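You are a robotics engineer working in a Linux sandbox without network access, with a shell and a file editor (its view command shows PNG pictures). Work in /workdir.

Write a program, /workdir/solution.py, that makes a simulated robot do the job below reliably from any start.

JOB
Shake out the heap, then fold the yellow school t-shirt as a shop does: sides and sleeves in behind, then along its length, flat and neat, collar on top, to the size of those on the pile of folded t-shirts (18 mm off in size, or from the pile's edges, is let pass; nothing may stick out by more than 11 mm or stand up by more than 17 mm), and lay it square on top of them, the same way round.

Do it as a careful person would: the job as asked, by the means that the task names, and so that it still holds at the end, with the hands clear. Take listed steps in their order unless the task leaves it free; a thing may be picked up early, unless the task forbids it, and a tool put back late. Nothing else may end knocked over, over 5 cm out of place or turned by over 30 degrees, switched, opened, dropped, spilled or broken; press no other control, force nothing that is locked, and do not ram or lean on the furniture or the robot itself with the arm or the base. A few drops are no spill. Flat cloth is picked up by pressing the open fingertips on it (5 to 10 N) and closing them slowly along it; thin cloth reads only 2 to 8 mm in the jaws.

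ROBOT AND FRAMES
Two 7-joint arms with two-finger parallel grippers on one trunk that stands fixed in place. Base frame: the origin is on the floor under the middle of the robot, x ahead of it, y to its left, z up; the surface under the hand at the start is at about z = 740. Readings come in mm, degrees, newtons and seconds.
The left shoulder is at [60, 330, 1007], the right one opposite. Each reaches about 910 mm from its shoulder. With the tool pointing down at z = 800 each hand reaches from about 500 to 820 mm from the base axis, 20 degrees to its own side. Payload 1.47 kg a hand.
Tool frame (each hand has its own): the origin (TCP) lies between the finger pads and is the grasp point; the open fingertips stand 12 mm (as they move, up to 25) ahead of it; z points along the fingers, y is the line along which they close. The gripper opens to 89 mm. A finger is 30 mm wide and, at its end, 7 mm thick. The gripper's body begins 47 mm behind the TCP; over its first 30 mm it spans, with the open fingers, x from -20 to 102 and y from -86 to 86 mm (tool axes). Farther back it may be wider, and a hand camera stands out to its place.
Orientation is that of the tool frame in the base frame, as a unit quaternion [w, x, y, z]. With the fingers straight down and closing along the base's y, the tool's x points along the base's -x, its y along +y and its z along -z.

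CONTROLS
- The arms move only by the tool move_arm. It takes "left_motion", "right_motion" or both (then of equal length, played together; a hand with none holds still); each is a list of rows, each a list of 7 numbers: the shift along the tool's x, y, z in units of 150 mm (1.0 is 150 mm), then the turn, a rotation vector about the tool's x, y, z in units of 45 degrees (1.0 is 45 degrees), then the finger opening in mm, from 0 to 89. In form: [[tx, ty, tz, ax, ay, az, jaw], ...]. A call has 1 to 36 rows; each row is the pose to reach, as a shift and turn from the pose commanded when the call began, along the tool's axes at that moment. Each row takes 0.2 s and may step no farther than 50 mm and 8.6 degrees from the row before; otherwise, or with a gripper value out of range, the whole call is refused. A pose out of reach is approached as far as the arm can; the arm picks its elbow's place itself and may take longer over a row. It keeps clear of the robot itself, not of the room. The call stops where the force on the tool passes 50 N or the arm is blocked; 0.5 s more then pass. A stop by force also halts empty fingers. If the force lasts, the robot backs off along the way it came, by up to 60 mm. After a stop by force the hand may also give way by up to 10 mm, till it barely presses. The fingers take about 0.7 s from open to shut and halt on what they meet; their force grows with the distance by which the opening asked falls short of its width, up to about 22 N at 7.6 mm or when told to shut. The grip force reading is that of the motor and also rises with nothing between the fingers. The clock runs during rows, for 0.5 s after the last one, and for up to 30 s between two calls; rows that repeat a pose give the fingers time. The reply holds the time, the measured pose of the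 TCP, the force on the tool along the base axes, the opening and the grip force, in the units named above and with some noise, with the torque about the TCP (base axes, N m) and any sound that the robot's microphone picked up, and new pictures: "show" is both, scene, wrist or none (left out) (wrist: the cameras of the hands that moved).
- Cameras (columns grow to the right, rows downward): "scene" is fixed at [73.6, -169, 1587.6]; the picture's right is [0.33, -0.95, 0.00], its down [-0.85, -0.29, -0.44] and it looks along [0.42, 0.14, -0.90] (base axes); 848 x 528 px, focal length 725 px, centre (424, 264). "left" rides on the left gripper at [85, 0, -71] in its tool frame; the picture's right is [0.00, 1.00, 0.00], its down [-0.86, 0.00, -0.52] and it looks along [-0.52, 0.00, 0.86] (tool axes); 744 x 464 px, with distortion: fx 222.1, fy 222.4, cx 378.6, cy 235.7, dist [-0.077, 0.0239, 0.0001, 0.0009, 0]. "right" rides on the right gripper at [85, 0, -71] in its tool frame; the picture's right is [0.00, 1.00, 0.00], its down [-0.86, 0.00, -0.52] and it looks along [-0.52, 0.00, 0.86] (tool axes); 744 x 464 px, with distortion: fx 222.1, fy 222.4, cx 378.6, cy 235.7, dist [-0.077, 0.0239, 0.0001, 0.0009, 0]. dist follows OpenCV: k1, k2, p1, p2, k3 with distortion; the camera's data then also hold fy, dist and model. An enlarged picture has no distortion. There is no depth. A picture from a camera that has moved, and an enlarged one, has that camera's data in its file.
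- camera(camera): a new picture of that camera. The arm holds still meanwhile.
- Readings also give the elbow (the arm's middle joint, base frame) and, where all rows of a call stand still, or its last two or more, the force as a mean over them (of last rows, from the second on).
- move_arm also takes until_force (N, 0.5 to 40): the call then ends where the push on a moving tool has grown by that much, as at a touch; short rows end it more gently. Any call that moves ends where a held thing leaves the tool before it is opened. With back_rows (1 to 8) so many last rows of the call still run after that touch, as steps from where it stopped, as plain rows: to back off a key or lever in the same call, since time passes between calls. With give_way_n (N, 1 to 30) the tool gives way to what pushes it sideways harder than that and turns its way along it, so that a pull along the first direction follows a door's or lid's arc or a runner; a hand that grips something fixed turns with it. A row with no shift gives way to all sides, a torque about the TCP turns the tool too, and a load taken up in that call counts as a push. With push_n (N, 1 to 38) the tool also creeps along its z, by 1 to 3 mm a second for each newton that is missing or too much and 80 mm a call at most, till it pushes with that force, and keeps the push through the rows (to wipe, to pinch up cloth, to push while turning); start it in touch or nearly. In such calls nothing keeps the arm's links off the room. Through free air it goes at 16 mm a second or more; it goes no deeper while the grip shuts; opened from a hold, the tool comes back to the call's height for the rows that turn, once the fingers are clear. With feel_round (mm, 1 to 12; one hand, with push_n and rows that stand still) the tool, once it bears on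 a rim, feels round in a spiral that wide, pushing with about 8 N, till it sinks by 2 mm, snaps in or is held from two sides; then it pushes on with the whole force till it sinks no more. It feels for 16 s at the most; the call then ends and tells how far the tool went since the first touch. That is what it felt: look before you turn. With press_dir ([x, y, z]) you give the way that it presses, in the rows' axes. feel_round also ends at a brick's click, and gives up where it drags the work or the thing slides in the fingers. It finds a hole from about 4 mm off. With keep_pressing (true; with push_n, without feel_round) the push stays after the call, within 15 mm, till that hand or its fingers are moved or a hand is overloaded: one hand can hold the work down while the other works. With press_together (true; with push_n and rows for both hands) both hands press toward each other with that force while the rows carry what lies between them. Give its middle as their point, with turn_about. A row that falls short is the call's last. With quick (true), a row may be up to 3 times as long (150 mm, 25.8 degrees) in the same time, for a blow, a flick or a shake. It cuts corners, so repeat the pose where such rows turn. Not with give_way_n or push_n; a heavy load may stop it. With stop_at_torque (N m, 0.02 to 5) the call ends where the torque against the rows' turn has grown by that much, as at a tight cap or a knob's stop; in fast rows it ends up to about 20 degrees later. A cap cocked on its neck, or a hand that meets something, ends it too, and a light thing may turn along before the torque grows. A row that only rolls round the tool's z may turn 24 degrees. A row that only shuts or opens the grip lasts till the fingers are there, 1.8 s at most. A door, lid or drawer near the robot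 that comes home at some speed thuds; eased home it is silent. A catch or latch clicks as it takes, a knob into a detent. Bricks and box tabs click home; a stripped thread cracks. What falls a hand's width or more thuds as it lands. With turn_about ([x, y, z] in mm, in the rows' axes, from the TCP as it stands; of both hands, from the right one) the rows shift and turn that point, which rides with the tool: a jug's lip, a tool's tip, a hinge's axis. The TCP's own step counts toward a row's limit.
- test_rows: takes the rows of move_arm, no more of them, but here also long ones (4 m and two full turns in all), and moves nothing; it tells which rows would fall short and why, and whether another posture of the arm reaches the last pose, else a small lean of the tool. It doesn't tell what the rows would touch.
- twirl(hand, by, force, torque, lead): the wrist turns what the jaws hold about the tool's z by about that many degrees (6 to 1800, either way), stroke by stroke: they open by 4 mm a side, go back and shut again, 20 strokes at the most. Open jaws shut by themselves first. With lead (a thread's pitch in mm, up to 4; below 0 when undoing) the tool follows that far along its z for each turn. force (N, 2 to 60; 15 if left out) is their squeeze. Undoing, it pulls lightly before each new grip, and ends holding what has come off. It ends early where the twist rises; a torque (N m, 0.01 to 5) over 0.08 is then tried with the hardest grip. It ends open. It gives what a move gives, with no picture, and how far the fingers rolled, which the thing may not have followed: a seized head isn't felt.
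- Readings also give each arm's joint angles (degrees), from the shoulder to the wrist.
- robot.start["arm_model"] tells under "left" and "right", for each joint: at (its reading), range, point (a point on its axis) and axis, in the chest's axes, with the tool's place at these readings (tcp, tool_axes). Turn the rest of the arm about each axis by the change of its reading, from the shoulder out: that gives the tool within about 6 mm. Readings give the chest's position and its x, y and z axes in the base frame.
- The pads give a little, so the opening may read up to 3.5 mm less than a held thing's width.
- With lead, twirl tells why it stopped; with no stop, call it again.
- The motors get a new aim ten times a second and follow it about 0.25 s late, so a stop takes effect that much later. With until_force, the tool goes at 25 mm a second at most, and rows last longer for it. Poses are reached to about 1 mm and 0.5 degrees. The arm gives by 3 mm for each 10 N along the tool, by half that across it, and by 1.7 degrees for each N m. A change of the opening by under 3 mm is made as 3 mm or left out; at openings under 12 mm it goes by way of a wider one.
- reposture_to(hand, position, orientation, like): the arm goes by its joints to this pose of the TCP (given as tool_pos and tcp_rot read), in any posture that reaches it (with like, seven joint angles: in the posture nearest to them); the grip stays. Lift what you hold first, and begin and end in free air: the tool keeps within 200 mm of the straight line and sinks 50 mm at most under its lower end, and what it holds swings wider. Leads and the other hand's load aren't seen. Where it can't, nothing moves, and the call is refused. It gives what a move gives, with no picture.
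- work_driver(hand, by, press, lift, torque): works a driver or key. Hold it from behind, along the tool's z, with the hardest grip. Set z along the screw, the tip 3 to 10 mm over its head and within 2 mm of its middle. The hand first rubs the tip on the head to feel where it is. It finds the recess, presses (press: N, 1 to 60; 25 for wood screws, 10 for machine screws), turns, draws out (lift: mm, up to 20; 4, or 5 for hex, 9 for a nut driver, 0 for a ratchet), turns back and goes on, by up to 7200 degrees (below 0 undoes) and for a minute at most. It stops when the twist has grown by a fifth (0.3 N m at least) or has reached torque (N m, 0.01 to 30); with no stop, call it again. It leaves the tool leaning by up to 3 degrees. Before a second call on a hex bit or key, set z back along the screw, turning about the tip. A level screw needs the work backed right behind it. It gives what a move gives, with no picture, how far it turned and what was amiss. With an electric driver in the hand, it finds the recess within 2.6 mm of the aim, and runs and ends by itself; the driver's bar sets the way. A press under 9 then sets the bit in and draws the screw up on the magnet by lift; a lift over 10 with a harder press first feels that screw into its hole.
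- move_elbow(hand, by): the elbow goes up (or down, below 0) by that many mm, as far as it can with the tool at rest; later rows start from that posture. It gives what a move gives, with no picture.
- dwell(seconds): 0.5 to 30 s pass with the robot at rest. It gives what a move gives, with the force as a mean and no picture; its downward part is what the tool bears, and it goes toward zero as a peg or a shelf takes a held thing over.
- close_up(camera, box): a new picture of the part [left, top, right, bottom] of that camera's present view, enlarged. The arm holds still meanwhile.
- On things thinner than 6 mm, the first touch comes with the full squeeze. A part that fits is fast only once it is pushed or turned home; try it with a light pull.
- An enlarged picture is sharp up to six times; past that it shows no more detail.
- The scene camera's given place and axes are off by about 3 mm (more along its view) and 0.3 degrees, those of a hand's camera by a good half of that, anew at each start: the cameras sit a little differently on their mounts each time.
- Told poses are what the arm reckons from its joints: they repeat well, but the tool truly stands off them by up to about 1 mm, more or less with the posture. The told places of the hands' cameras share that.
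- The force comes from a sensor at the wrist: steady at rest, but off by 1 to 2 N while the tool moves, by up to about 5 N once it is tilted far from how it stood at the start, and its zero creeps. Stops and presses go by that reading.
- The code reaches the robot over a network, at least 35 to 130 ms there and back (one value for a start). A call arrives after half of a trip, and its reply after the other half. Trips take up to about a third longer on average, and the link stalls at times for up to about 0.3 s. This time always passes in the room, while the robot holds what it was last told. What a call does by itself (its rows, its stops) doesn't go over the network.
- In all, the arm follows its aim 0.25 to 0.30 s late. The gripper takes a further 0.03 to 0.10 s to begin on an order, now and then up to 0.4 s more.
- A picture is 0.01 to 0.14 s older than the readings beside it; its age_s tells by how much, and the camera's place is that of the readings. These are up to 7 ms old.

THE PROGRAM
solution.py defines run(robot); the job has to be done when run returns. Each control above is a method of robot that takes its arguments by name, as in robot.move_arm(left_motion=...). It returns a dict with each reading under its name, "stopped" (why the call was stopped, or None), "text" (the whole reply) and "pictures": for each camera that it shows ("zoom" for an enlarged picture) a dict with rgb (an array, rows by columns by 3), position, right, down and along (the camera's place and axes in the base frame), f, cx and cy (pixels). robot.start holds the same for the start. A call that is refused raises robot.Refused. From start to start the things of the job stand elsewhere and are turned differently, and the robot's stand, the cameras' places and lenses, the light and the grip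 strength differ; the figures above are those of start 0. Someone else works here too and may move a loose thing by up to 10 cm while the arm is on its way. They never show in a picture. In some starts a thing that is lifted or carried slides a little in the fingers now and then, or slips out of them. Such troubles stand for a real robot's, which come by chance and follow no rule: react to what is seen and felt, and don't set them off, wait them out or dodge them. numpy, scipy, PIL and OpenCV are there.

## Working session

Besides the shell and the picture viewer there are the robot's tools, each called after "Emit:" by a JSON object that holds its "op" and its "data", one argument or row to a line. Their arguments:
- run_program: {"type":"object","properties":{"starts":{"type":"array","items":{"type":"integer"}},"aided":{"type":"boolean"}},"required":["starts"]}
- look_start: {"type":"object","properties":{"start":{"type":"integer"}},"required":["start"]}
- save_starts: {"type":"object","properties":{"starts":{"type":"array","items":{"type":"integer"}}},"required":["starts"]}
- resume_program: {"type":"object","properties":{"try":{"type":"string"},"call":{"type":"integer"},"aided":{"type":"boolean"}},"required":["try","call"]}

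Start 0 reads:
clock: 0.0
left_tool_pos: [440.3, 142.3, 1035.8]
left_tcp_rot: [0.0, 0.0, 1.0, 0.0]
left_contact_force: [0.0, 0.0, 0.0]
left_torque: [0.0, 0.0, 0.0]
left_opening: 88.8
left_grasp_force: 0.0
left_joint angles: [40.4, -10.9, -12.9, 116.9, -2.5, 73.7, -151.6]
left_elbow: [64.0, 341.9, 1304.0]
right_tool_pos: [408.6, -217.3, 1044.3]
right_tcp_rot: [0.0, 0.0, 1.0, -0.001]
right_contact_force: [0.0, 0.0, 0.0]
right_torque: [0.0, 0.0, 0.0]
right_opening: 88.8
right_grasp_force: 0.0
right_joint angles: [78.5, -35.4, -46.2, 124.6, -25.0, 82.4, -138.3]
right_elbow: [69.1, -475.0, 1267.2]
chest position: [-0.1, -0.1, 1007.1]
chest axes: [[1.0, 0.0, 0.0], [0.0, 1.0, 0.0], [0.0, 0.0, 1.0]]
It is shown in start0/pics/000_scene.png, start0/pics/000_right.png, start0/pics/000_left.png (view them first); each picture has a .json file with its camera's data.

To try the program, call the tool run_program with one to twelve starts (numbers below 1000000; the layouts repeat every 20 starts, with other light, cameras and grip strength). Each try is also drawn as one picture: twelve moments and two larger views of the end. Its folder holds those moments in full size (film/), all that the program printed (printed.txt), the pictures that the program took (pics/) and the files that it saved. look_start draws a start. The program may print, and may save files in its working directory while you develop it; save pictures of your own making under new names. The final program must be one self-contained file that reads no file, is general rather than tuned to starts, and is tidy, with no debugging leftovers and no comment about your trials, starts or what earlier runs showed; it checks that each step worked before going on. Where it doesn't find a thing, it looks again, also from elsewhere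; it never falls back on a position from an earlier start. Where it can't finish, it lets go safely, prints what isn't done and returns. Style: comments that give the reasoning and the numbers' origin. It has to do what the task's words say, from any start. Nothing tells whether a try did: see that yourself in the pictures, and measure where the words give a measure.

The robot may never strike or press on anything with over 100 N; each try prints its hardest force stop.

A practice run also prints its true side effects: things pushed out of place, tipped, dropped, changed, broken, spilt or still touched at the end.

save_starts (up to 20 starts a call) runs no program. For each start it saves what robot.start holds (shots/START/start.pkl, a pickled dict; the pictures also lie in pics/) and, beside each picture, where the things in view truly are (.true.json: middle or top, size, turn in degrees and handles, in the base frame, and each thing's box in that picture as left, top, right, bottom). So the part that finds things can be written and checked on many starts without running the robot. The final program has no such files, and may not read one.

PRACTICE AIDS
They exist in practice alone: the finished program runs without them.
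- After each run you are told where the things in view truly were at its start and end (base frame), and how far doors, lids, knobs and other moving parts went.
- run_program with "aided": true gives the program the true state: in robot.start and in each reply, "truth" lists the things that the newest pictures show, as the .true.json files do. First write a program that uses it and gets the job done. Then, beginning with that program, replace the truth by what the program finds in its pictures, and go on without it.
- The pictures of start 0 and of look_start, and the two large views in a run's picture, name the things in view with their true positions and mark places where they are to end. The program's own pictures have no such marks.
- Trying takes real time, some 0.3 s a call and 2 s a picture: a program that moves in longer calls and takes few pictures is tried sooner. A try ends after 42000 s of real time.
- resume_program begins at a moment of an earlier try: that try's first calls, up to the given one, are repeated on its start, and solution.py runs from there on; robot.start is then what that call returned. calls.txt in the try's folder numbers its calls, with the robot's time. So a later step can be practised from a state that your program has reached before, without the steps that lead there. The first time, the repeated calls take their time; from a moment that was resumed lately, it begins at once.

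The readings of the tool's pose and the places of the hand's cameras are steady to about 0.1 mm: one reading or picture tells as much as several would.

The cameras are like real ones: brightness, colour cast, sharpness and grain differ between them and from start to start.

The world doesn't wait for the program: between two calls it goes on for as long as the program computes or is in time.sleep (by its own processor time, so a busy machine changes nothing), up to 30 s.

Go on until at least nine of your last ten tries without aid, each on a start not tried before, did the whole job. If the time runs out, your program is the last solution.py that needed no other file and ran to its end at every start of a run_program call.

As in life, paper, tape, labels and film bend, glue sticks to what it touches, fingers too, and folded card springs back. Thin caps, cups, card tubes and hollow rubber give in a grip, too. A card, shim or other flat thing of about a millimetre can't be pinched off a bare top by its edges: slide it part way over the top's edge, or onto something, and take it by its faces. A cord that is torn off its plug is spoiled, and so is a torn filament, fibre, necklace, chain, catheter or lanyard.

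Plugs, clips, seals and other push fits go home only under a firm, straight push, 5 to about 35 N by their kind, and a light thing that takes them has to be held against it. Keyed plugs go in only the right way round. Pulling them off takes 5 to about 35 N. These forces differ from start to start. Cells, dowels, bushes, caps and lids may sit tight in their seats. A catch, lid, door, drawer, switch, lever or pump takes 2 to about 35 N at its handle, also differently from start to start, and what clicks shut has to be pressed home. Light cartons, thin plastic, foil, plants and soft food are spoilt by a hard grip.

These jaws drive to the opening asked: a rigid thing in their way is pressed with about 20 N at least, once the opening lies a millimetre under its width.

```bash
cd /workdir; ls -laR . | head -60; cat start0/pics/*.json; nproc; free -g; python3 -c "import numpy, scipy, cv2, PIL; print(numpy.__version__, scipy.__version__, cv2.__version__, PIL.__version__)"; pip list 2>/dev/null
```

```text
.:
total 16
drwxr-xr-x  4 agent agent 4096 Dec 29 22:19 .
drwxr-xr-x 22 root  root  4096 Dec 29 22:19 ..
drwxr-xr-x  2 agent agent 4096 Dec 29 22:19 pics
drwxr-xr-x  3 agent agent 4096 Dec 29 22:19 start0

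./pics:
total 8
drwxr-xr-x 2 agent agent 4096 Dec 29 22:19 .
drwxr-xr-x 4 agent agent 4096 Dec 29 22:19 ..

./start0:
total 12
drwxr-xr-x 3 agent agent 4096 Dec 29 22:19 .
drwxr-xr-x 4 agent agent 4096 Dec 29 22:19 ..
drwxr-xr-x 2 agent agent 4096 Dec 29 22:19 pics

./start0/pics:
total 1440
drwxr-xr-x 2 agent agent   4096 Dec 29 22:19 .
drwxr-xr-x 3 agent agent   4096 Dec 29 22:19 ..
-rw-r--r-- 1 agent agent    271 Jan  1  1970 000_left.json
-rw-r--r-- 1 agent agent 425712 Jan  1  1970 000_left.png
-rw-r--r-- 1 agent agent    272 Jan  1  1970 000_right.json
-rw-r--r-- 1 agent agent 420128 Jan  1  1970 000_right.png
-rw-r--r-- 1 agent agent    194 Jan  1  1970 000_scene.json
-rw-r--r-- 1 agent agent 605667 Jan  1  1970 000_scene.png
{"position": [354.9, 143.3, 1106.4], "right": [-0.001, 1.0, -0.0008], "down": [0.8563, 0.0013, 0.5165], "along": [0.5165, -0.0002, -0.8563], "f": 222.1, "cx": 378.6, "cy": 235.7, "fy": 222.4, "dist": [-0.077, 0.0239, 0.0001, 0.0009, 0], "model": "radial", "age_s": 0.037}{"position": [324.1, -216.4, 1115.4], "right": [-0.0013, 1.0, -0.0017], "down": [0.8558, 0.002, 0.5173], "along": [0.5173, -0.0008, -0.8558], "f": 222.1, "cx": 378.6, "cy": 235.7, "fy": 222.4, "dist": [-0.077, 0.0239, 0.0001, 0.0009, 0], "model": "radial", "age_s": 0.035}{"position": [73.6, -169.0, 1587.6], "right": [0.326, -0.9454, 0.0], "down": [-0.8468, -0.292, -0.4446], "along": [0.4203, 0.1449, -0.8957], "f": 725.3, "cx": 424.0, "cy": 264.0, "age_s": 0.091}2
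               total        used        free      shared  buff/cache   available
Mem:               3           0           3           0           0           3
Swap:              0           0           0
2.3.5 1.16.1 4.12.0 12.3.0
```

View /workdir/start0/pics/000_scene.png

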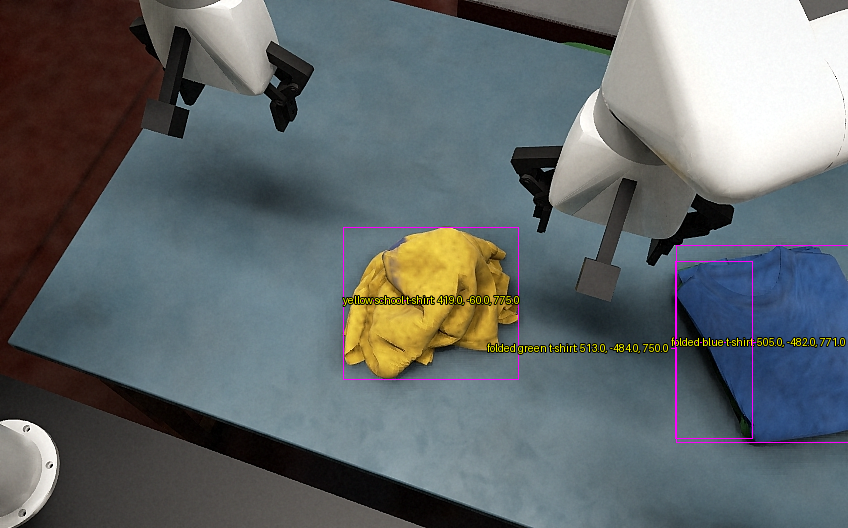

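View /workdir/start0/pics/000_left.png

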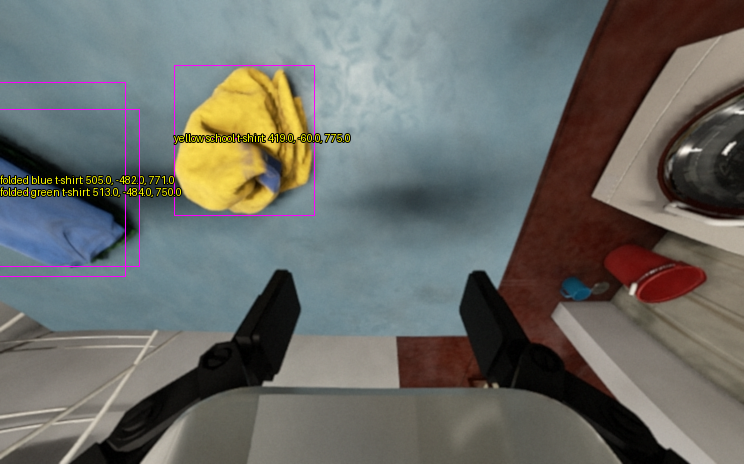

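View /workdir/start0/pics/000_right.png

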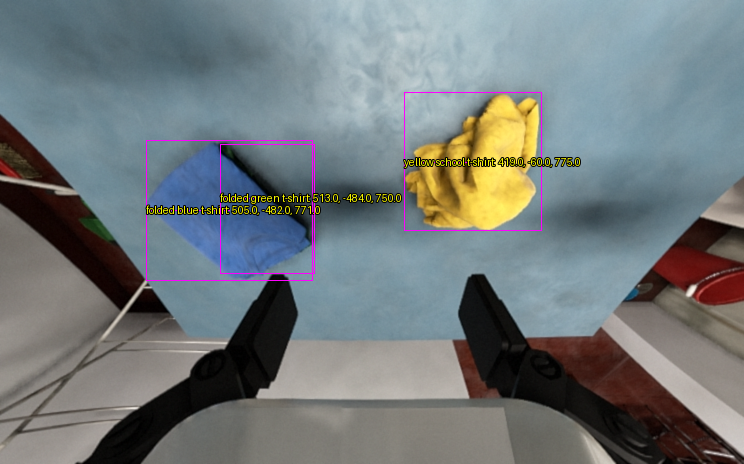

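Emit:
{"op": "save_starts", "data": {
  "starts": [0,1,2,3,4,5,6,7,8,9,10,11,12,13,14,15,16,17,18,19]
}}

```text
shots/0: start.pkl, pics/000_scene.true.json, pics/000_right.true.json, pics/000_left.true.json
shots/1: start.pkl, pics/000_scene.true.json, pics/000_right.true.json, pics/000_left.true.json
shots/2: start.pkl, pics/000_scene.true.json, pics/000_right.true.json, pics/000_left.true.json
shots/3: start.pkl, pics/000_scene.true.json, pics/000_right.true.json, pics/000_left.true.json
shots/4: start.pkl, pics/000_scene.true.json, pics/000_right.true.json, pics/000_left.true.json
shots/5: start.pkl, pics/000_scene.true.json, pics/000_right.true.json, pics/000_left.true.json
shots/6: start.pkl, pics/000_scene.true.json, pics/000_right.true.json, pics/000_left.true.json
shots/7: start.pkl, pics/000_scene.true.json, pics/000_right.true.json, pics/000_left.true.json
shots/8: start.pkl, pics/000_scene.true.json, pics/000_right.true.json, pics/000_left.true.json
shots/9: start.pkl, pics/000_scene.true.json, pics/000_right.true.json, pics/000_left.true.json
shots/10: start.pkl, pics/000_scene.true.json, pics/000_right.true.json, pics/000_left.true.json
shots/11: start.pkl, pics/000_scene.true.json, pics/000_right.true.json, pics/000_left.true.json
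shots/12: start.pkl, pics/000_scene.true.json, pics/000_right.true.json, pics/000_left.true.json
shots/13: start.pkl, pics/000_scene.true.json, pics/000_right.true.json, pics/000_left.true.json
shots/14: start.pkl, pics/000_scene.true.json, pics/000_right.true.json, pics/000_left.true.json
shots/15: start.pkl, pics/000_scene.true.json, pics/000_right.true.json, pics/000_left.true.json
shots/16: start.pkl, pics/000_scene.true.json, pics/000_right.true.json, pics/000_left.true.json
shots/17: start.pkl, pics/000_scene.true.json, pics/000_right.true.json, pics/000_left.true.json
shots/18: start.pkl, pics/000_scene.true.json, pics/000_right.true.json, pics/000_left.true.json
shots/19: start.pkl, pics/000_scene.true.json, pics/000_right.true.json, pics/000_left.true.json
```

```bash
cd /workdir; ls shots/0 shots/0/pics; cat shots/0/pics/000_scene.true.json; echo; python3 -c "
import pickle
s=pickle.load(open('shots/0/start.pkl','rb'))
for k,v in s.items():
    if k=='pictures':
        for c,p in v.items(): print(c,{a:(b if a!='rgb' else b.shape) for a,b in p.items()})
    else: print(k,':',v)
"
python3 -c "
import json
for i in range(20):
    d=json.load(open(f'shots/{i}/pics/000_scene.true.json'))
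    print(i,d)
"
mkdir -p view
python3 -c "
from PIL import Image
for h in range(2):
  W=Image.new('RGB',(636*3,396*4))
  for j in range(10):
    i=h*10+j
    W.paste(Image.open(f'shots/{i}/pics/000_scene.png').resize((636,396)),((j%3)*636,(j//3)*396))
  W.save(f'view/scenes{h}.png')
"
```

```text
shots/0:
pics
start.pkl

shots/0/pics:
000_left.json
000_left.png
000_left.true.json
000_right.json
000_right.png
000_right.true.json
000_scene.json
000_scene.png
000_scene.true.json
{"time_s": 0.0, "things": [{"name": "yellow school t-shirt", "centre": [419.0, -60.0, 775.0], "corners": [[457.0, 25.0, 750.0], [310.0, 8.0, 744.0], [391.0, -160.0, 746.0], [516.0, -126.0, 750.0]], "top_z": 868.0, "own_corners": [[338.0, -55.0, 742.0], [414.0, -37.0, 741.0], [436.0, -158.0, 741.0], [358.0, 13.0, 743.0]], "lies_open": 0.17, "neck": [510.0, -113.0, 741.0], "box": [343, 227, 518, 379]}, {"name": "folded blue t-shirt", "centre": [505.0, -482.0, 771.0], "size": [215.0, 244.0, 21.0], "yaw": -57.0, "tilt": 0, "foot_top_z": [761.0, 781.0], "box": [676, 245, 848, 442]}, {"name": "folded green t-shirt", "centre": [513.0, -484.0, 750.0], "size": [215.0, 244.0, 21.0], "yaw": -60.0, "tilt": 0, "foot_top_z": [740.0, 761.0], "box": [675, 261, 752, 438]}]}
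stopped : None
text : clock: 0.0
left_tool_pos: [440.3, 142.3, 1035.8]
left_tcp_rot: [0.0, 0.0, 1.0, 0.0]
left_contact_force: [0.0, 0.0, 0.0]
left_torque: [0.0, 0.0, 0.0]
left_opening: 88.8
left_grasp_force: 0.0
left_joint angles: [40.4, -10.9, -12.9, 116.9, -2.5, 73.7, -151.6]
left_elbow: [64.0, 341.9, 1304.0]
right_tool_pos: [408.6, -217.3, 1044.3]
right_tcp_rot: [0.0, 0.0, 1.0, -0.001]
right_contact_force: [0.0, 0.0, 0.0]
right_torque: [0.0, 0.0, 0.0]
right_opening: 88.8
right_grasp_force: 0.0
right_joint angles: [78.5, -35.4, -46.2, 124.6, -25.0, 82.4, -138.3]
right_elbow: [69.1, -475.0, 1267.2]
chest position: [-0.1, -0.1, 1007.1]
chest axes: [[1.0, 0.0, 0.0], [0.0, 1.0, 0.0], [0.0, 0.0, 1.0]]
clock : 0.0
left_tool_pos : [440.3, 142.3, 1035.8]
left_tcp_rot : [0.0, 0.0, 1.0, 0.0]
left_contact_force : [0.0, 0.0, 0.0]
left_torque : [0.0, 0.0, 0.0]
left_opening : 88.8
left_grasp_force : 0.0
left_joint angles : [40.4, -10.9, -12.9, 116.9, -2.5, 73.7, -151.6]
left_elbow : [64.0, 341.9, 1304.0]
right_tool_pos : [408.6, -217.3, 1044.3]
right_tcp_rot : [0.0, 0.0, 1.0, -0.001]
right_contact_force : [0.0, 0.0, 0.0]
right_torque : [0.0, 0.0, 0.0]
right_opening : 88.8
right_grasp_force : 0.0
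right_joint angles : [78.5, -35.4, -46.2, 124.6, -25.0, 82.4, -138.3]
right_elbow : [69.1, -475.0, 1267.2]
chest position : [-0.1, -0.1, 1007.1]
chest axes : [[1.0, 0.0, 0.0], [0.0, 1.0, 0.0], [0.0, 0.0, 1.0]]
scene {'position': array([  73.6, -169. , 1587.6]), 'right': array([ 0.326 , -0.9454,  0.    ]), 'down': array([-0.8468, -0.292 , -0.4446]), 'along': array([ 0.4203,  0.1449, -0.8957]), 'f': 725.3, 'cx': 424.0, 'cy': 264.0, 'age_s': 0.091, 'rgb': (528, 848, 3)}
right {'position': array([ 324.1, -216.4, 1115.4]), 'right': array([-0.0013,  1.    , -0.0017]), 'down': array([0.8558, 0.002 , 0.5173]), 'along': array([ 5.173e-01, -8.000e-04, -8.558e-01]), 'f': 222.1, 'cx': 378.6, 'cy': 235.7, 'fy': 222.4, 'dist': array([-0.077 ,  0.0239,  0.0001,  0.0009,  0.    ]), 'model': 'radial', 'age_s': 0.035, 'rgb': (464, 744, 3)}
left {'position': array([ 354.9,  143.3, 1106.4]), 'right': array([-1.e-03,  1.e+00, -8.e-04]), 'down': array([0.8563, 0.0013, 0.5165]), 'along': array([ 5.165e-01, -2.000e-04, -8.563e-01]), 'f': 222.1, 'cx': 378.6, 'cy': 235.7, 'fy': 222.4, 'dist': array([-0.077 ,  0.0239,  0.0001,  0.0009,  0.    ]), 'model': 'radial', 'age_s': 0.037, 'rgb': (464, 744, 3)}
arm_model : {'left': {'at': [40.36, -10.9, -12.9, 116.93, -2.49, 73.72, -151.62], 'range': [[-175.0, 175.0], [-116.0, 118.0], [-175.0, 175.0], [-3.0, 181.0], [-175.0, 175.0], [-95.0, 178.0], [-175.0, 175.0]], 'point': [[60.0, 330.0, 0.0], [60.0, 330.0, 0.0], [17.8, 365.9, 287.7], [63.7, 342.3, 297.4], [373.6, 178.6, 275.7], [373.6, 178.6, 275.7], [440.4, 142.4, 178.7]], 'axis': [[0.0, 0.0, -1.0], [0.6476, 0.762, 0.0], [0.1441, -0.1225, -0.982], [0.4643, 0.8847, -0.0422], [-0.8444, 0.4565, 0.2804], [0.4755, 0.8797, -0.0004], [0.0003, 0.0003, 1.0]], 'slides': [False, False, False, False, False, False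, False], 'tcp': [440.4, 142.4, 28.9], 'tool_axes': [[-1.0, 0.0002, 0.0003], [0.0002, 1.0, -0.0003], [-0.0003, -0.0003, -1.0]]}, 'right': {'at': [78.52, -35.43, -46.22, 124.55, -25.04, 82.43, -138.31], 'range': [[-175.0, 175.0], [-116.0, 118.0], [-175.0, 175.0], [-3.0, 181.0], [-175.0, 175.0], [-95.0, 178.0], [-175.0, 175.0]], 'point': [[60.0, -330.0, 0.0], [60.0, -330.0, 0.0], [26.2, -496.5, 238.7], [69.2, -475.0, 259.8], [351.5, -267.6, 284.3], [351.5, -267.6, 284.3], [408.4, -217.2, 187.3]], 'axis': [[0.0, 0.0, 1.0], [-0.98, 0.199, 0.0], [-0.1154, -0.5681, 0.8148], [-0.561, 0.7142, 0.4185], [0.7405, 0.659, -0.1318], [-0.6649, 0.7469, -0.0012], [0.0008, -0.0009, -1.0]], 'slides': [False, False, False, False, False, False, False], 'tcp': [408.5, -217.3, 37.5], 'tool_axes': [[-1.0, 0.0002, -0.0008], [0.0002, 1.0, -0.0009], [0.0008, -0.0009, -1.0]]}}
0 {'time_s': 0.0, 'things': [{'name': 'yellow school t-shirt', 'centre': [419.0, -60.0, 775.0], 'corners': [[457.0, 25.0, 750.0], [310.0, 8.0, 744.0], [391.0, -160.0, 746.0], [516.0, -126.0, 750.0]], 'top_z': 868.0, 'own_corners': [[338.0, -55.0, 742.0], [414.0, -37.0, 741.0], [436.0, -158.0, 741.0], [358.0, 13.0, 743.0]], 'lies_open': 0.17, 'neck': [510.0, -113.0, 741.0], 'box': [343, 227, 518, 379]}, {'name': 'folded blue t-shirt', 'centre': [505.0, -482.0, 771.0], 'size': [215.0, 244.0, 21.0], 'yaw': -57.0, 'tilt': 0, 'foot_top_z': [761.0, 781.0], 'box': [676, 245, 848, 442]}, {'name': 'folded green t-shirt', 'centre': [513.0, -484.0, 750.0], 'size': [215.0, 244.0, 21.0], 'yaw': -60.0, 'tilt': 0, 'foot_top_z': [740.0, 761.0], 'box': [675, 261, 752, 438]}]}
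1 {'time_s': 0.0, 'things': [{'name': 'yellow school t-shirt', 'centre': [420.0, -82.0, 777.0], 'corners': [[399.0, 42.0, 750.0], [313.0, -84.0, 743.0], [440.0, -181.0, 754.0], [518.0, -81.0, 806.0]], 'top_z': 859.0, 'own_corners': [[432.0, -150.0, 742.0], [402.0, -105.0, 742.0], [410.0, 28.0, 741.0], [483.0, -96.0, 745.0]], 'lies_open': 0.16, 'neck': [427.0, -48.0, 798.0], 'box': [411, 277, 563, 447]}, {'name': 'folded blue t-shirt', 'centre': [400.0, -466.0, 771.0], 'size': [215.0, 244.0, 21.0], 'yaw': -71.0, 'tilt': 0, 'foot_top_z': [761.0, 781.0], 'box': [203, 503, 254, 528]}, {'name': 'folded green t-shirt', 'centre': [407.0, -469.0, 750.0], 'size': [215.0, 244.0, 21.0], 'yaw': -73.0, 'tilt': 0, 'foot_top_z': [740.0, 761.0], 'box': [221, 504, 256, 518]}]}
2 {'time_s': 0.0, 'things': [{'name': 'yellow school t-shirt', 'centre': [400.0, -58.0, 777.0], 'corners': [[380.0, 41.0, 754.0], [303.0, -59.0, 806.0], [421.0, -182.0, 750.0], [507.0, -56.0, 743.0]], 'top_z': 859.0, 'own_corners': [[388.0, 10.0, 742.0], [418.0, -35.0, 742.0], [410.0, -168.0, 741.0], [337.0, -44.0, 745.0]], 'lies_open': 0.16, 'neck': [393.0, -92.0, 798.0], 'box': [261, 319, 439, 483]}, {'name': 'folded blue t-shirt', 'centre': [401.0, -440.0, 771.0], 'size': [215.0, 244.0, 21.0], 'yaw': -95.0, 'tilt': 0, 'foot_top_z': [761.0, 781.0], 'box': [0, 150, 216, 350]}, {'name': 'folded green t-shirt', 'centre': [406.0, -446.0, 750.0], 'size': [215.0, 244.0, 21.0], 'yaw': -98.0, 'tilt': 0, 'foot_top_z': [740.0, 761.0], 'box': [11, 219, 215, 354]}]}
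3 {'time_s': 0.0, 'things': [{'name': 'yellow school t-shirt', 'centre': [401.0, -80.0, 775.0], 'corners': [[429.0, 20.0, 746.0], [304.0, -14.0, 750.0], [363.0, -165.0, 750.0], [510.0, -148.0, 744.0]], 'top_z': 868.0, 'own_corners': [[482.0, -85.0, 742.0], [406.0, -103.0, 741.0], [384.0, 18.0, 741.0], [462.0, -153.0, 743.0]], 'lies_open': 0.17, 'neck': [310.0, -27.0, 741.0], 'box': [411, 196, 576, 350]}, {'name': 'folded blue t-shirt', 'centre': [472.0, -432.0, 771.0], 'size': [215.0, 244.0, 21.0], 'yaw': -87.0, 'tilt': 0, 'foot_top_z': [761.0, 781.0], 'box': [694, 165, 848, 330]}]}
4 {'time_s': 0.0, 'things': [{'name': 'yellow school t-shirt', 'centre': [401.0, -80.0, 775.0], 'corners': [[429.0, 20.0, 746.0], [304.0, -14.0, 750.0], [363.0, -165.0, 750.0], [510.0, -148.0, 744.0]], 'top_z': 868.0, 'own_corners': [[482.0, -85.0, 742.0], [406.0, -103.0, 741.0], [384.0, 18.0, 741.0], [462.0, -153.0, 743.0]], 'lies_open': 0.17, 'neck': [310.0, -27.0, 741.0], 'box': [310, 326, 479, 490]}, {'name': 'folded blue t-shirt', 'centre': [375.0, -449.0, 771.0], 'size': [215.0, 244.0, 21.0], 'yaw': -75.0, 'tilt': 0, 'foot_top_z': [761.0, 781.0], 'box': [30, 243, 188, 434]}, {'name': 'folded green t-shirt', 'centre': [382.0, -452.0, 750.0], 'size': [215.0, 244.0, 21.0], 'yaw': -78.0, 'tilt': 0, 'foot_top_z': [740.0, 761.0], 'box': [40, 255, 186, 438]}]}
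5 {'time_s': 0.0, 'things': [{'name': 'yellow school t-shirt', 'centre': [420.0, -82.0, 777.0], 'corners': [[399.0, 42.0, 750.0], [313.0, -84.0, 743.0], [440.0, -181.0, 754.0], [518.0, -81.0, 806.0]], 'top_z': 859.0, 'own_corners': [[432.0, -150.0, 742.0], [402.0, -105.0, 742.0], [410.0, 28.0, 741.0], [483.0, -96.0, 745.0]], 'lies_open': 0.16, 'neck': [427.0, -48.0, 798.0], 'box': [326, 202, 484, 373]}, {'name': 'folded blue t-shirt', 'centre': [394.0, -408.0, 771.0], 'size': [215.0, 244.0, 21.0], 'yaw': -78.0, 'tilt': 0, 'foot_top_z': [761.0, 781.0], 'box': [547, 126, 772, 312]}, {'name': 'folded green t-shirt', 'centre': [401.0, -412.0, 750.0], 'size': [215.0, 244.0, 21.0], 'yaw': -81.0, 'tilt': 0, 'foot_top_z': [740.0, 761.0], 'box': [546, 171, 656, 312]}]}
6 {'time_s': 0.0, 'things': [{'name': 'yellow school t-shirt', 'centre': [419.0, -60.0, 775.0], 'corners': [[457.0, 25.0, 750.0], [310.0, 8.0, 744.0], [391.0, -160.0, 746.0], [516.0, -126.0, 750.0]], 'top_z': 868.0, 'own_corners': [[338.0, -55.0, 742.0], [414.0, -37.0, 741.0], [436.0, -158.0, 741.0], [358.0, 13.0, 743.0]], 'lies_open': 0.17, 'neck': [510.0, -113.0, 741.0], 'box': [341, 222, 493, 389]}, {'name': 'folded blue t-shirt', 'centre': [515.0, -426.0, 771.0], 'size': [215.0, 244.0, 21.0], 'yaw': -62.0, 'tilt': 0, 'foot_top_z': [761.0, 781.0], 'box': [551, 102, 763, 270]}, {'name': 'folded green t-shirt', 'centre': [523.0, -427.0, 750.0], 'size': [215.0, 244.0, 21.0], 'yaw': -64.0, 'tilt': 0, 'foot_top_z': [740.0, 761.0], 'box': [549, 149, 667, 271]}]}
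7 {'time_s': 0.0, 'things': [{'name': 'yellow school t-shirt', 'centre': [420.0, -82.0, 777.0], 'corners': [[399.0, 42.0, 750.0], [313.0, -84.0, 743.0], [440.0, -181.0, 754.0], [518.0, -81.0, 806.0]], 'top_z': 859.0, 'own_corners': [[432.0, -150.0, 742.0], [402.0, -105.0, 742.0], [410.0, 28.0, 741.0], [483.0, -96.0, 745.0]], 'lies_open': 0.16, 'neck': [427.0, -48.0, 798.0], 'box': [343, 222, 498, 389]}, {'name': 'folded blue t-shirt', 'centre': [515.0, -463.0, 771.0], 'size': [215.0, 244.0, 21.0], 'yaw': -82.0, 'tilt': 0, 'foot_top_z': [761.0, 781.0], 'box': [558, 67, 763, 233]}, {'name': 'folded green t-shirt', 'centre': [522.0, -468.0, 750.0], 'size': [215.0, 244.0, 21.0], 'yaw': -85.0, 'tilt': 0, 'foot_top_z': [740.0, 761.0], 'box': [558, 115, 751, 234]}]}
8 {'time_s': 0.0, 'things': [{'name': 'yellow school t-shirt', 'centre': [400.0, -58.0, 777.0], 'corners': [[380.0, 41.0, 754.0], [303.0, -59.0, 806.0], [421.0, -182.0, 750.0], [507.0, -56.0, 743.0]], 'top_z': 859.0, 'own_corners': [[388.0, 10.0, 742.0], [418.0, -35.0, 742.0], [410.0, -168.0, 741.0], [337.0, -44.0, 745.0]], 'lies_open': 0.16, 'neck': [393.0, -92.0, 798.0], 'box': [337, 198, 522, 344]}, {'name': 'folded blue t-shirt', 'centre': [455.0, -431.0, 771.0], 'size': [215.0, 244.0, 21.0], 'yaw': -69.0, 'tilt': 0, 'foot_top_z': [761.0, 781.0], 'box': [630, 188, 846, 380]}, {'name': 'folded green t-shirt', 'centre': [463.0, -434.0, 750.0], 'size': [215.0, 244.0, 21.0], 'yaw': -72.0, 'tilt': 0, 'foot_top_z': [740.0, 761.0], 'box': [631, 199, 686, 375]}]}
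9 {'time_s': 0.0, 'things': [{'name': 'yellow school t-shirt', 'centre': [420.0, -82.0, 777.0], 'corners': [[399.0, 42.0, 750.0], [313.0, -84.0, 743.0], [440.0, -181.0, 754.0], [518.0, -81.0, 806.0]], 'top_z': 859.0, 'own_corners': [[432.0, -150.0, 742.0], [402.0, -105.0, 742.0], [410.0, 28.0, 741.0], [483.0, -96.0, 745.0]], 'lies_open': 0.16, 'neck': [427.0, -48.0, 798.0], 'box': [299, 154, 447, 327]}, {'name': 'folded blue t-shirt', 'centre': [431.0, -466.0, 771.0], 'size': [215.0, 244.0, 21.0], 'yaw': -113.0, 'tilt': 0, 'foot_top_z': [761.0, 781.0], 'box': [517, 0, 693, 129]}, {'name': 'folded green t-shirt', 'centre': [434.0, -474.0, 750.0], 'size': [215.0, 244.0, 21.0], 'yaw': -116.0, 'tilt': 0, 'foot_top_z': [740.0, 761.0], 'box': [518, 50, 686, 128]}]}
10 {'time_s': 0.0, 'things': [{'name': 'yellow school t-shirt', 'centre': [420.0, -82.0, 777.0], 'corners': [[399.0, 42.0, 750.0], [313.0, -84.0, 743.0], [440.0, -181.0, 754.0], [518.0, -81.0, 806.0]], 'top_z': 859.0, 'own_corners': [[432.0, -150.0, 742.0], [402.0, -105.0, 742.0], [410.0, 28.0, 741.0], [483.0, -96.0, 745.0]], 'lies_open': 0.16, 'neck': [427.0, -48.0, 798.0], 'box': [305, 214, 465, 382]}, {'name': 'folded blue t-shirt', 'centre': [409.0, -531.0, 771.0], 'size': [215.0, 244.0, 21.0], 'yaw': -101.0, 'tilt': 0, 'foot_top_z': [761.0, 781.0], 'box': [624, 120, 769, 280]}, {'name': 'folded green t-shirt', 'centre': [414.0, -537.0, 750.0], 'size': [215.0, 244.0, 21.0], 'yaw': -104.0, 'tilt': 0, 'foot_top_z': [740.0, 761.0], 'box': [630, 170, 769, 281]}]}
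11 {'time_s': 0.0, 'things': [{'name': 'yellow school t-shirt', 'centre': [420.0, -82.0, 777.0], 'corners': [[399.0, 42.0, 750.0], [313.0, -84.0, 743.0], [440.0, -181.0, 754.0], [518.0, -81.0, 806.0]], 'top_z': 859.0, 'own_corners': [[432.0, -150.0, 742.0], [402.0, -105.0, 742.0], [410.0, 28.0, 741.0], [483.0, -96.0, 745.0]], 'lies_open': 0.16, 'neck': [427.0, -48.0, 798.0], 'box': [328, 221, 502, 385]}, {'name': 'folded blue t-shirt', 'centre': [419.0, -447.0, 771.0], 'size': [215.0, 244.0, 21.0], 'yaw': -83.0, 'tilt': 0, 'foot_top_z': [761.0, 781.0], 'box': [625, 301, 808, 517]}, {'name': 'folded green t-shirt', 'centre': [425.0, -452.0, 750.0], 'size': [215.0, 244.0, 21.0], 'yaw': -86.0, 'tilt': 0, 'foot_top_z': [740.0, 761.0], 'box': [623, 419, 781, 518]}]}
12 {'time_s': 0.0, 'things': [{'name': 'yellow school t-shirt', 'centre': [420.0, -82.0, 777.0], 'corners': [[399.0, 42.0, 750.0], [313.0, -84.0, 743.0], [440.0, -181.0, 754.0], [518.0, -81.0, 806.0]], 'top_z': 859.0, 'own_corners': [[432.0, -150.0, 742.0], [402.0, -105.0, 742.0], [410.0, 28.0, 741.0], [483.0, -96.0, 745.0]], 'lies_open': 0.16, 'neck': [427.0, -48.0, 798.0], 'box': [358, 108, 541, 283]}, {'name': 'folded blue t-shirt', 'centre': [412.0, -448.0, 771.0], 'size': [215.0, 244.0, 21.0], 'yaw': -77.0, 'tilt': 0, 'foot_top_z': [761.0, 781.0], 'box': [665, 193, 848, 347]}, {'name': 'folded green t-shirt', 'centre': [419.0, -452.0, 750.0], 'size': [215.0, 244.0, 21.0], 'yaw': -79.0, 'tilt': 0, 'foot_top_z': [740.0, 761.0], 'box': [673, 232, 693, 335]}]}
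13 {'time_s': 0.0, 'things': [{'name': 'yellow school t-shirt', 'centre': [401.0, -80.0, 775.0], 'corners': [[429.0, 20.0, 746.0], [304.0, -14.0, 750.0], [363.0, -165.0, 750.0], [510.0, -148.0, 744.0]], 'top_z': 868.0, 'own_corners': [[482.0, -85.0, 742.0], [406.0, -103.0, 741.0], [384.0, 18.0, 741.0], [462.0, -153.0, 743.0]], 'lies_open': 0.17, 'neck': [310.0, -27.0, 741.0], 'box': [351, 342, 519, 528]}, {'name': 'folded blue t-shirt', 'centre': [423.0, -424.0, 771.0], 'size': [215.0, 244.0, 21.0], 'yaw': -58.0, 'tilt': 0, 'foot_top_z': [761.0, 781.0], 'box': [11, 453, 260, 528]}, {'name': 'folded green t-shirt', 'centre': [431.0, -425.0, 750.0], 'size': [215.0, 244.0, 21.0], 'yaw': -61.0, 'tilt': 0, 'foot_top_z': [740.0, 761.0]}]}
14 {'time_s': 0.0, 'things': [{'name': 'yellow school t-shirt', 'centre': [401.0, -80.0, 775.0], 'corners': [[429.0, 20.0, 746.0], [304.0, -14.0, 750.0], [363.0, -165.0, 750.0], [510.0, -148.0, 744.0]], 'top_z': 868.0, 'own_corners': [[482.0, -85.0, 742.0], [406.0, -103.0, 741.0], [384.0, 18.0, 741.0], [462.0, -153.0, 743.0]], 'lies_open': 0.17, 'neck': [310.0, -27.0, 741.0], 'box': [413, 300, 605, 442]}, {'name': 'folded blue t-shirt', 'centre': [501.0, -429.0, 771.0], 'size': [215.0, 244.0, 21.0], 'yaw': -68.0, 'tilt': 0, 'foot_top_z': [761.0, 781.0], 'box': [719, 383, 848, 528]}, {'name': 'folded green t-shirt', 'centre': [509.0, -432.0, 750.0], 'size': [215.0, 244.0, 21.0], 'yaw': -71.0, 'tilt': 0, 'foot_top_z': [740.0, 761.0], 'box': [716, 467, 724, 528]}]}
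15 {'time_s': 0.0, 'things': [{'name': 'yellow school t-shirt', 'centre': [401.0, -80.0, 775.0], 'corners': [[429.0, 20.0, 746.0], [304.0, -14.0, 750.0], [363.0, -165.0, 750.0], [510.0, -148.0, 744.0]], 'top_z': 868.0, 'own_corners': [[482.0, -85.0, 742.0], [406.0, -103.0, 741.0], [384.0, 18.0, 741.0], [462.0, -153.0, 743.0]], 'lies_open': 0.17, 'neck': [310.0, -27.0, 741.0], 'box': [278, 201, 418, 381]}, {'name': 'folded blue t-shirt', 'centre': [422.0, -434.0, 771.0], 'size': [215.0, 244.0, 21.0], 'yaw': -94.0, 'tilt': 0, 'foot_top_z': [761.0, 781.0], 'box': [384, 0, 588, 154]}, {'name': 'folded green t-shirt', 'centre': [428.0, -440.0, 750.0], 'size': [215.0, 244.0, 21.0], 'yaw': -96.0, 'tilt': 0, 'foot_top_z': [740.0, 761.0], 'box': [382, 87, 508, 157]}]}
16 {'time_s': 0.0, 'things': [{'name': 'yellow school t-shirt', 'centre': [420.0, -82.0, 777.0], 'corners': [[399.0, 42.0, 750.0], [313.0, -84.0, 743.0], [440.0, -181.0, 754.0], [518.0, -81.0, 806.0]], 'top_z': 859.0, 'own_corners': [[432.0, -150.0, 742.0], [402.0, -105.0, 742.0], [410.0, 28.0, 741.0], [483.0, -96.0, 745.0]], 'lies_open': 0.16, 'neck': [427.0, -48.0, 798.0], 'box': [404, 264, 579, 422]}, {'name': 'folded blue t-shirt', 'centre': [451.0, -461.0, 771.0], 'size': [215.0, 244.0, 21.0], 'yaw': -116.0, 'tilt': 0, 'foot_top_z': [761.0, 781.0], 'box': [682, 399, 848, 528]}, {'name': 'folded green t-shirt', 'centre': [454.0, -469.0, 750.0], 'size': [215.0, 244.0, 21.0], 'yaw': -118.0, 'tilt': 0, 'foot_top_z': [740.0, 761.0]}]}
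17 {'time_s': 0.0, 'things': [{'name': 'yellow school t-shirt', 'centre': [419.0, -60.0, 775.0], 'corners': [[457.0, 25.0, 750.0], [310.0, 8.0, 744.0], [391.0, -160.0, 746.0], [516.0, -126.0, 750.0]], 'top_z': 868.0, 'own_corners': [[338.0, -55.0, 742.0], [414.0, -37.0, 741.0], [436.0, -158.0, 741.0], [358.0, 13.0, 743.0]], 'lies_open': 0.17, 'neck': [510.0, -113.0, 741.0], 'box': [270, 184, 427, 360]}, {'name': 'folded blue t-shirt', 'centre': [485.0, -431.0, 771.0], 'size': [215.0, 244.0, 21.0], 'yaw': -83.0, 'tilt': 0, 'foot_top_z': [761.0, 781.0], 'box': [509, 68, 711, 243]}, {'name': 'folded green t-shirt', 'centre': [492.0, -436.0, 750.0], 'size': [215.0, 244.0, 21.0], 'yaw': -85.0, 'tilt': 0, 'foot_top_z': [740.0, 761.0], 'box': [528, 155, 703, 242]}]}
18 {'time_s': 0.0, 'things': [{'name': 'yellow school t-shirt', 'centre': [401.0, -80.0, 775.0], 'corners': [[429.0, 20.0, 746.0], [304.0, -14.0, 750.0], [363.0, -165.0, 750.0], [510.0, -148.0, 744.0]], 'top_z': 868.0, 'own_corners': [[482.0, -85.0, 742.0], [406.0, -103.0, 741.0], [384.0, 18.0, 741.0], [462.0, -153.0, 743.0]], 'lies_open': 0.17, 'neck': [310.0, -27.0, 741.0], 'box': [272, 343, 466, 507]}, {'name': 'folded blue t-shirt', 'centre': [370.0, -532.0, 771.0], 'size': [215.0, 244.0, 21.0], 'yaw': -90.0, 'tilt': 0, 'foot_top_z': [761.0, 781.0], 'box': [0, 154, 145, 364]}, {'name': 'folded green t-shirt', 'centre': [376.0, -537.0, 750.0], 'size': [215.0, 244.0, 21.0], 'yaw': -93.0, 'tilt': 0, 'foot_top_z': [740.0, 761.0], 'box': [0, 209, 147, 372]}]}
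19 {'time_s': 0.0, 'things': [{'name': 'yellow school t-shirt', 'centre': [420.0, -82.0, 777.0], 'corners': [[399.0, 42.0, 750.0], [313.0, -84.0, 743.0], [440.0, -181.0, 754.0], [518.0, -81.0, 806.0]], 'top_z': 859.0, 'own_corners': [[432.0, -150.0, 742.0], [402.0, -105.0, 742.0], [410.0, 28.0, 741.0], [483.0, -96.0, 745.0]], 'lies_open': 0.16, 'neck': [427.0, -48.0, 798.0], 'box': [392, 194, 568, 358]}, {'name': 'folded blue t-shirt', 'centre': [423.0, -438.0, 771.0], 'size': [215.0, 244.0, 21.0], 'yaw': -107.0, 'tilt': 0, 'foot_top_z': [761.0, 781.0], 'box': [654, 291, 848, 528]}, {'name': 'folded green t-shirt', 'centre': [427.0, -445.0, 750.0], 'size': [215.0, 244.0, 21.0], 'yaw': -109.0, 'tilt': 0, 'foot_top_z': [740.0, 761.0], 'box': [655, 398, 781, 528]}]}
```

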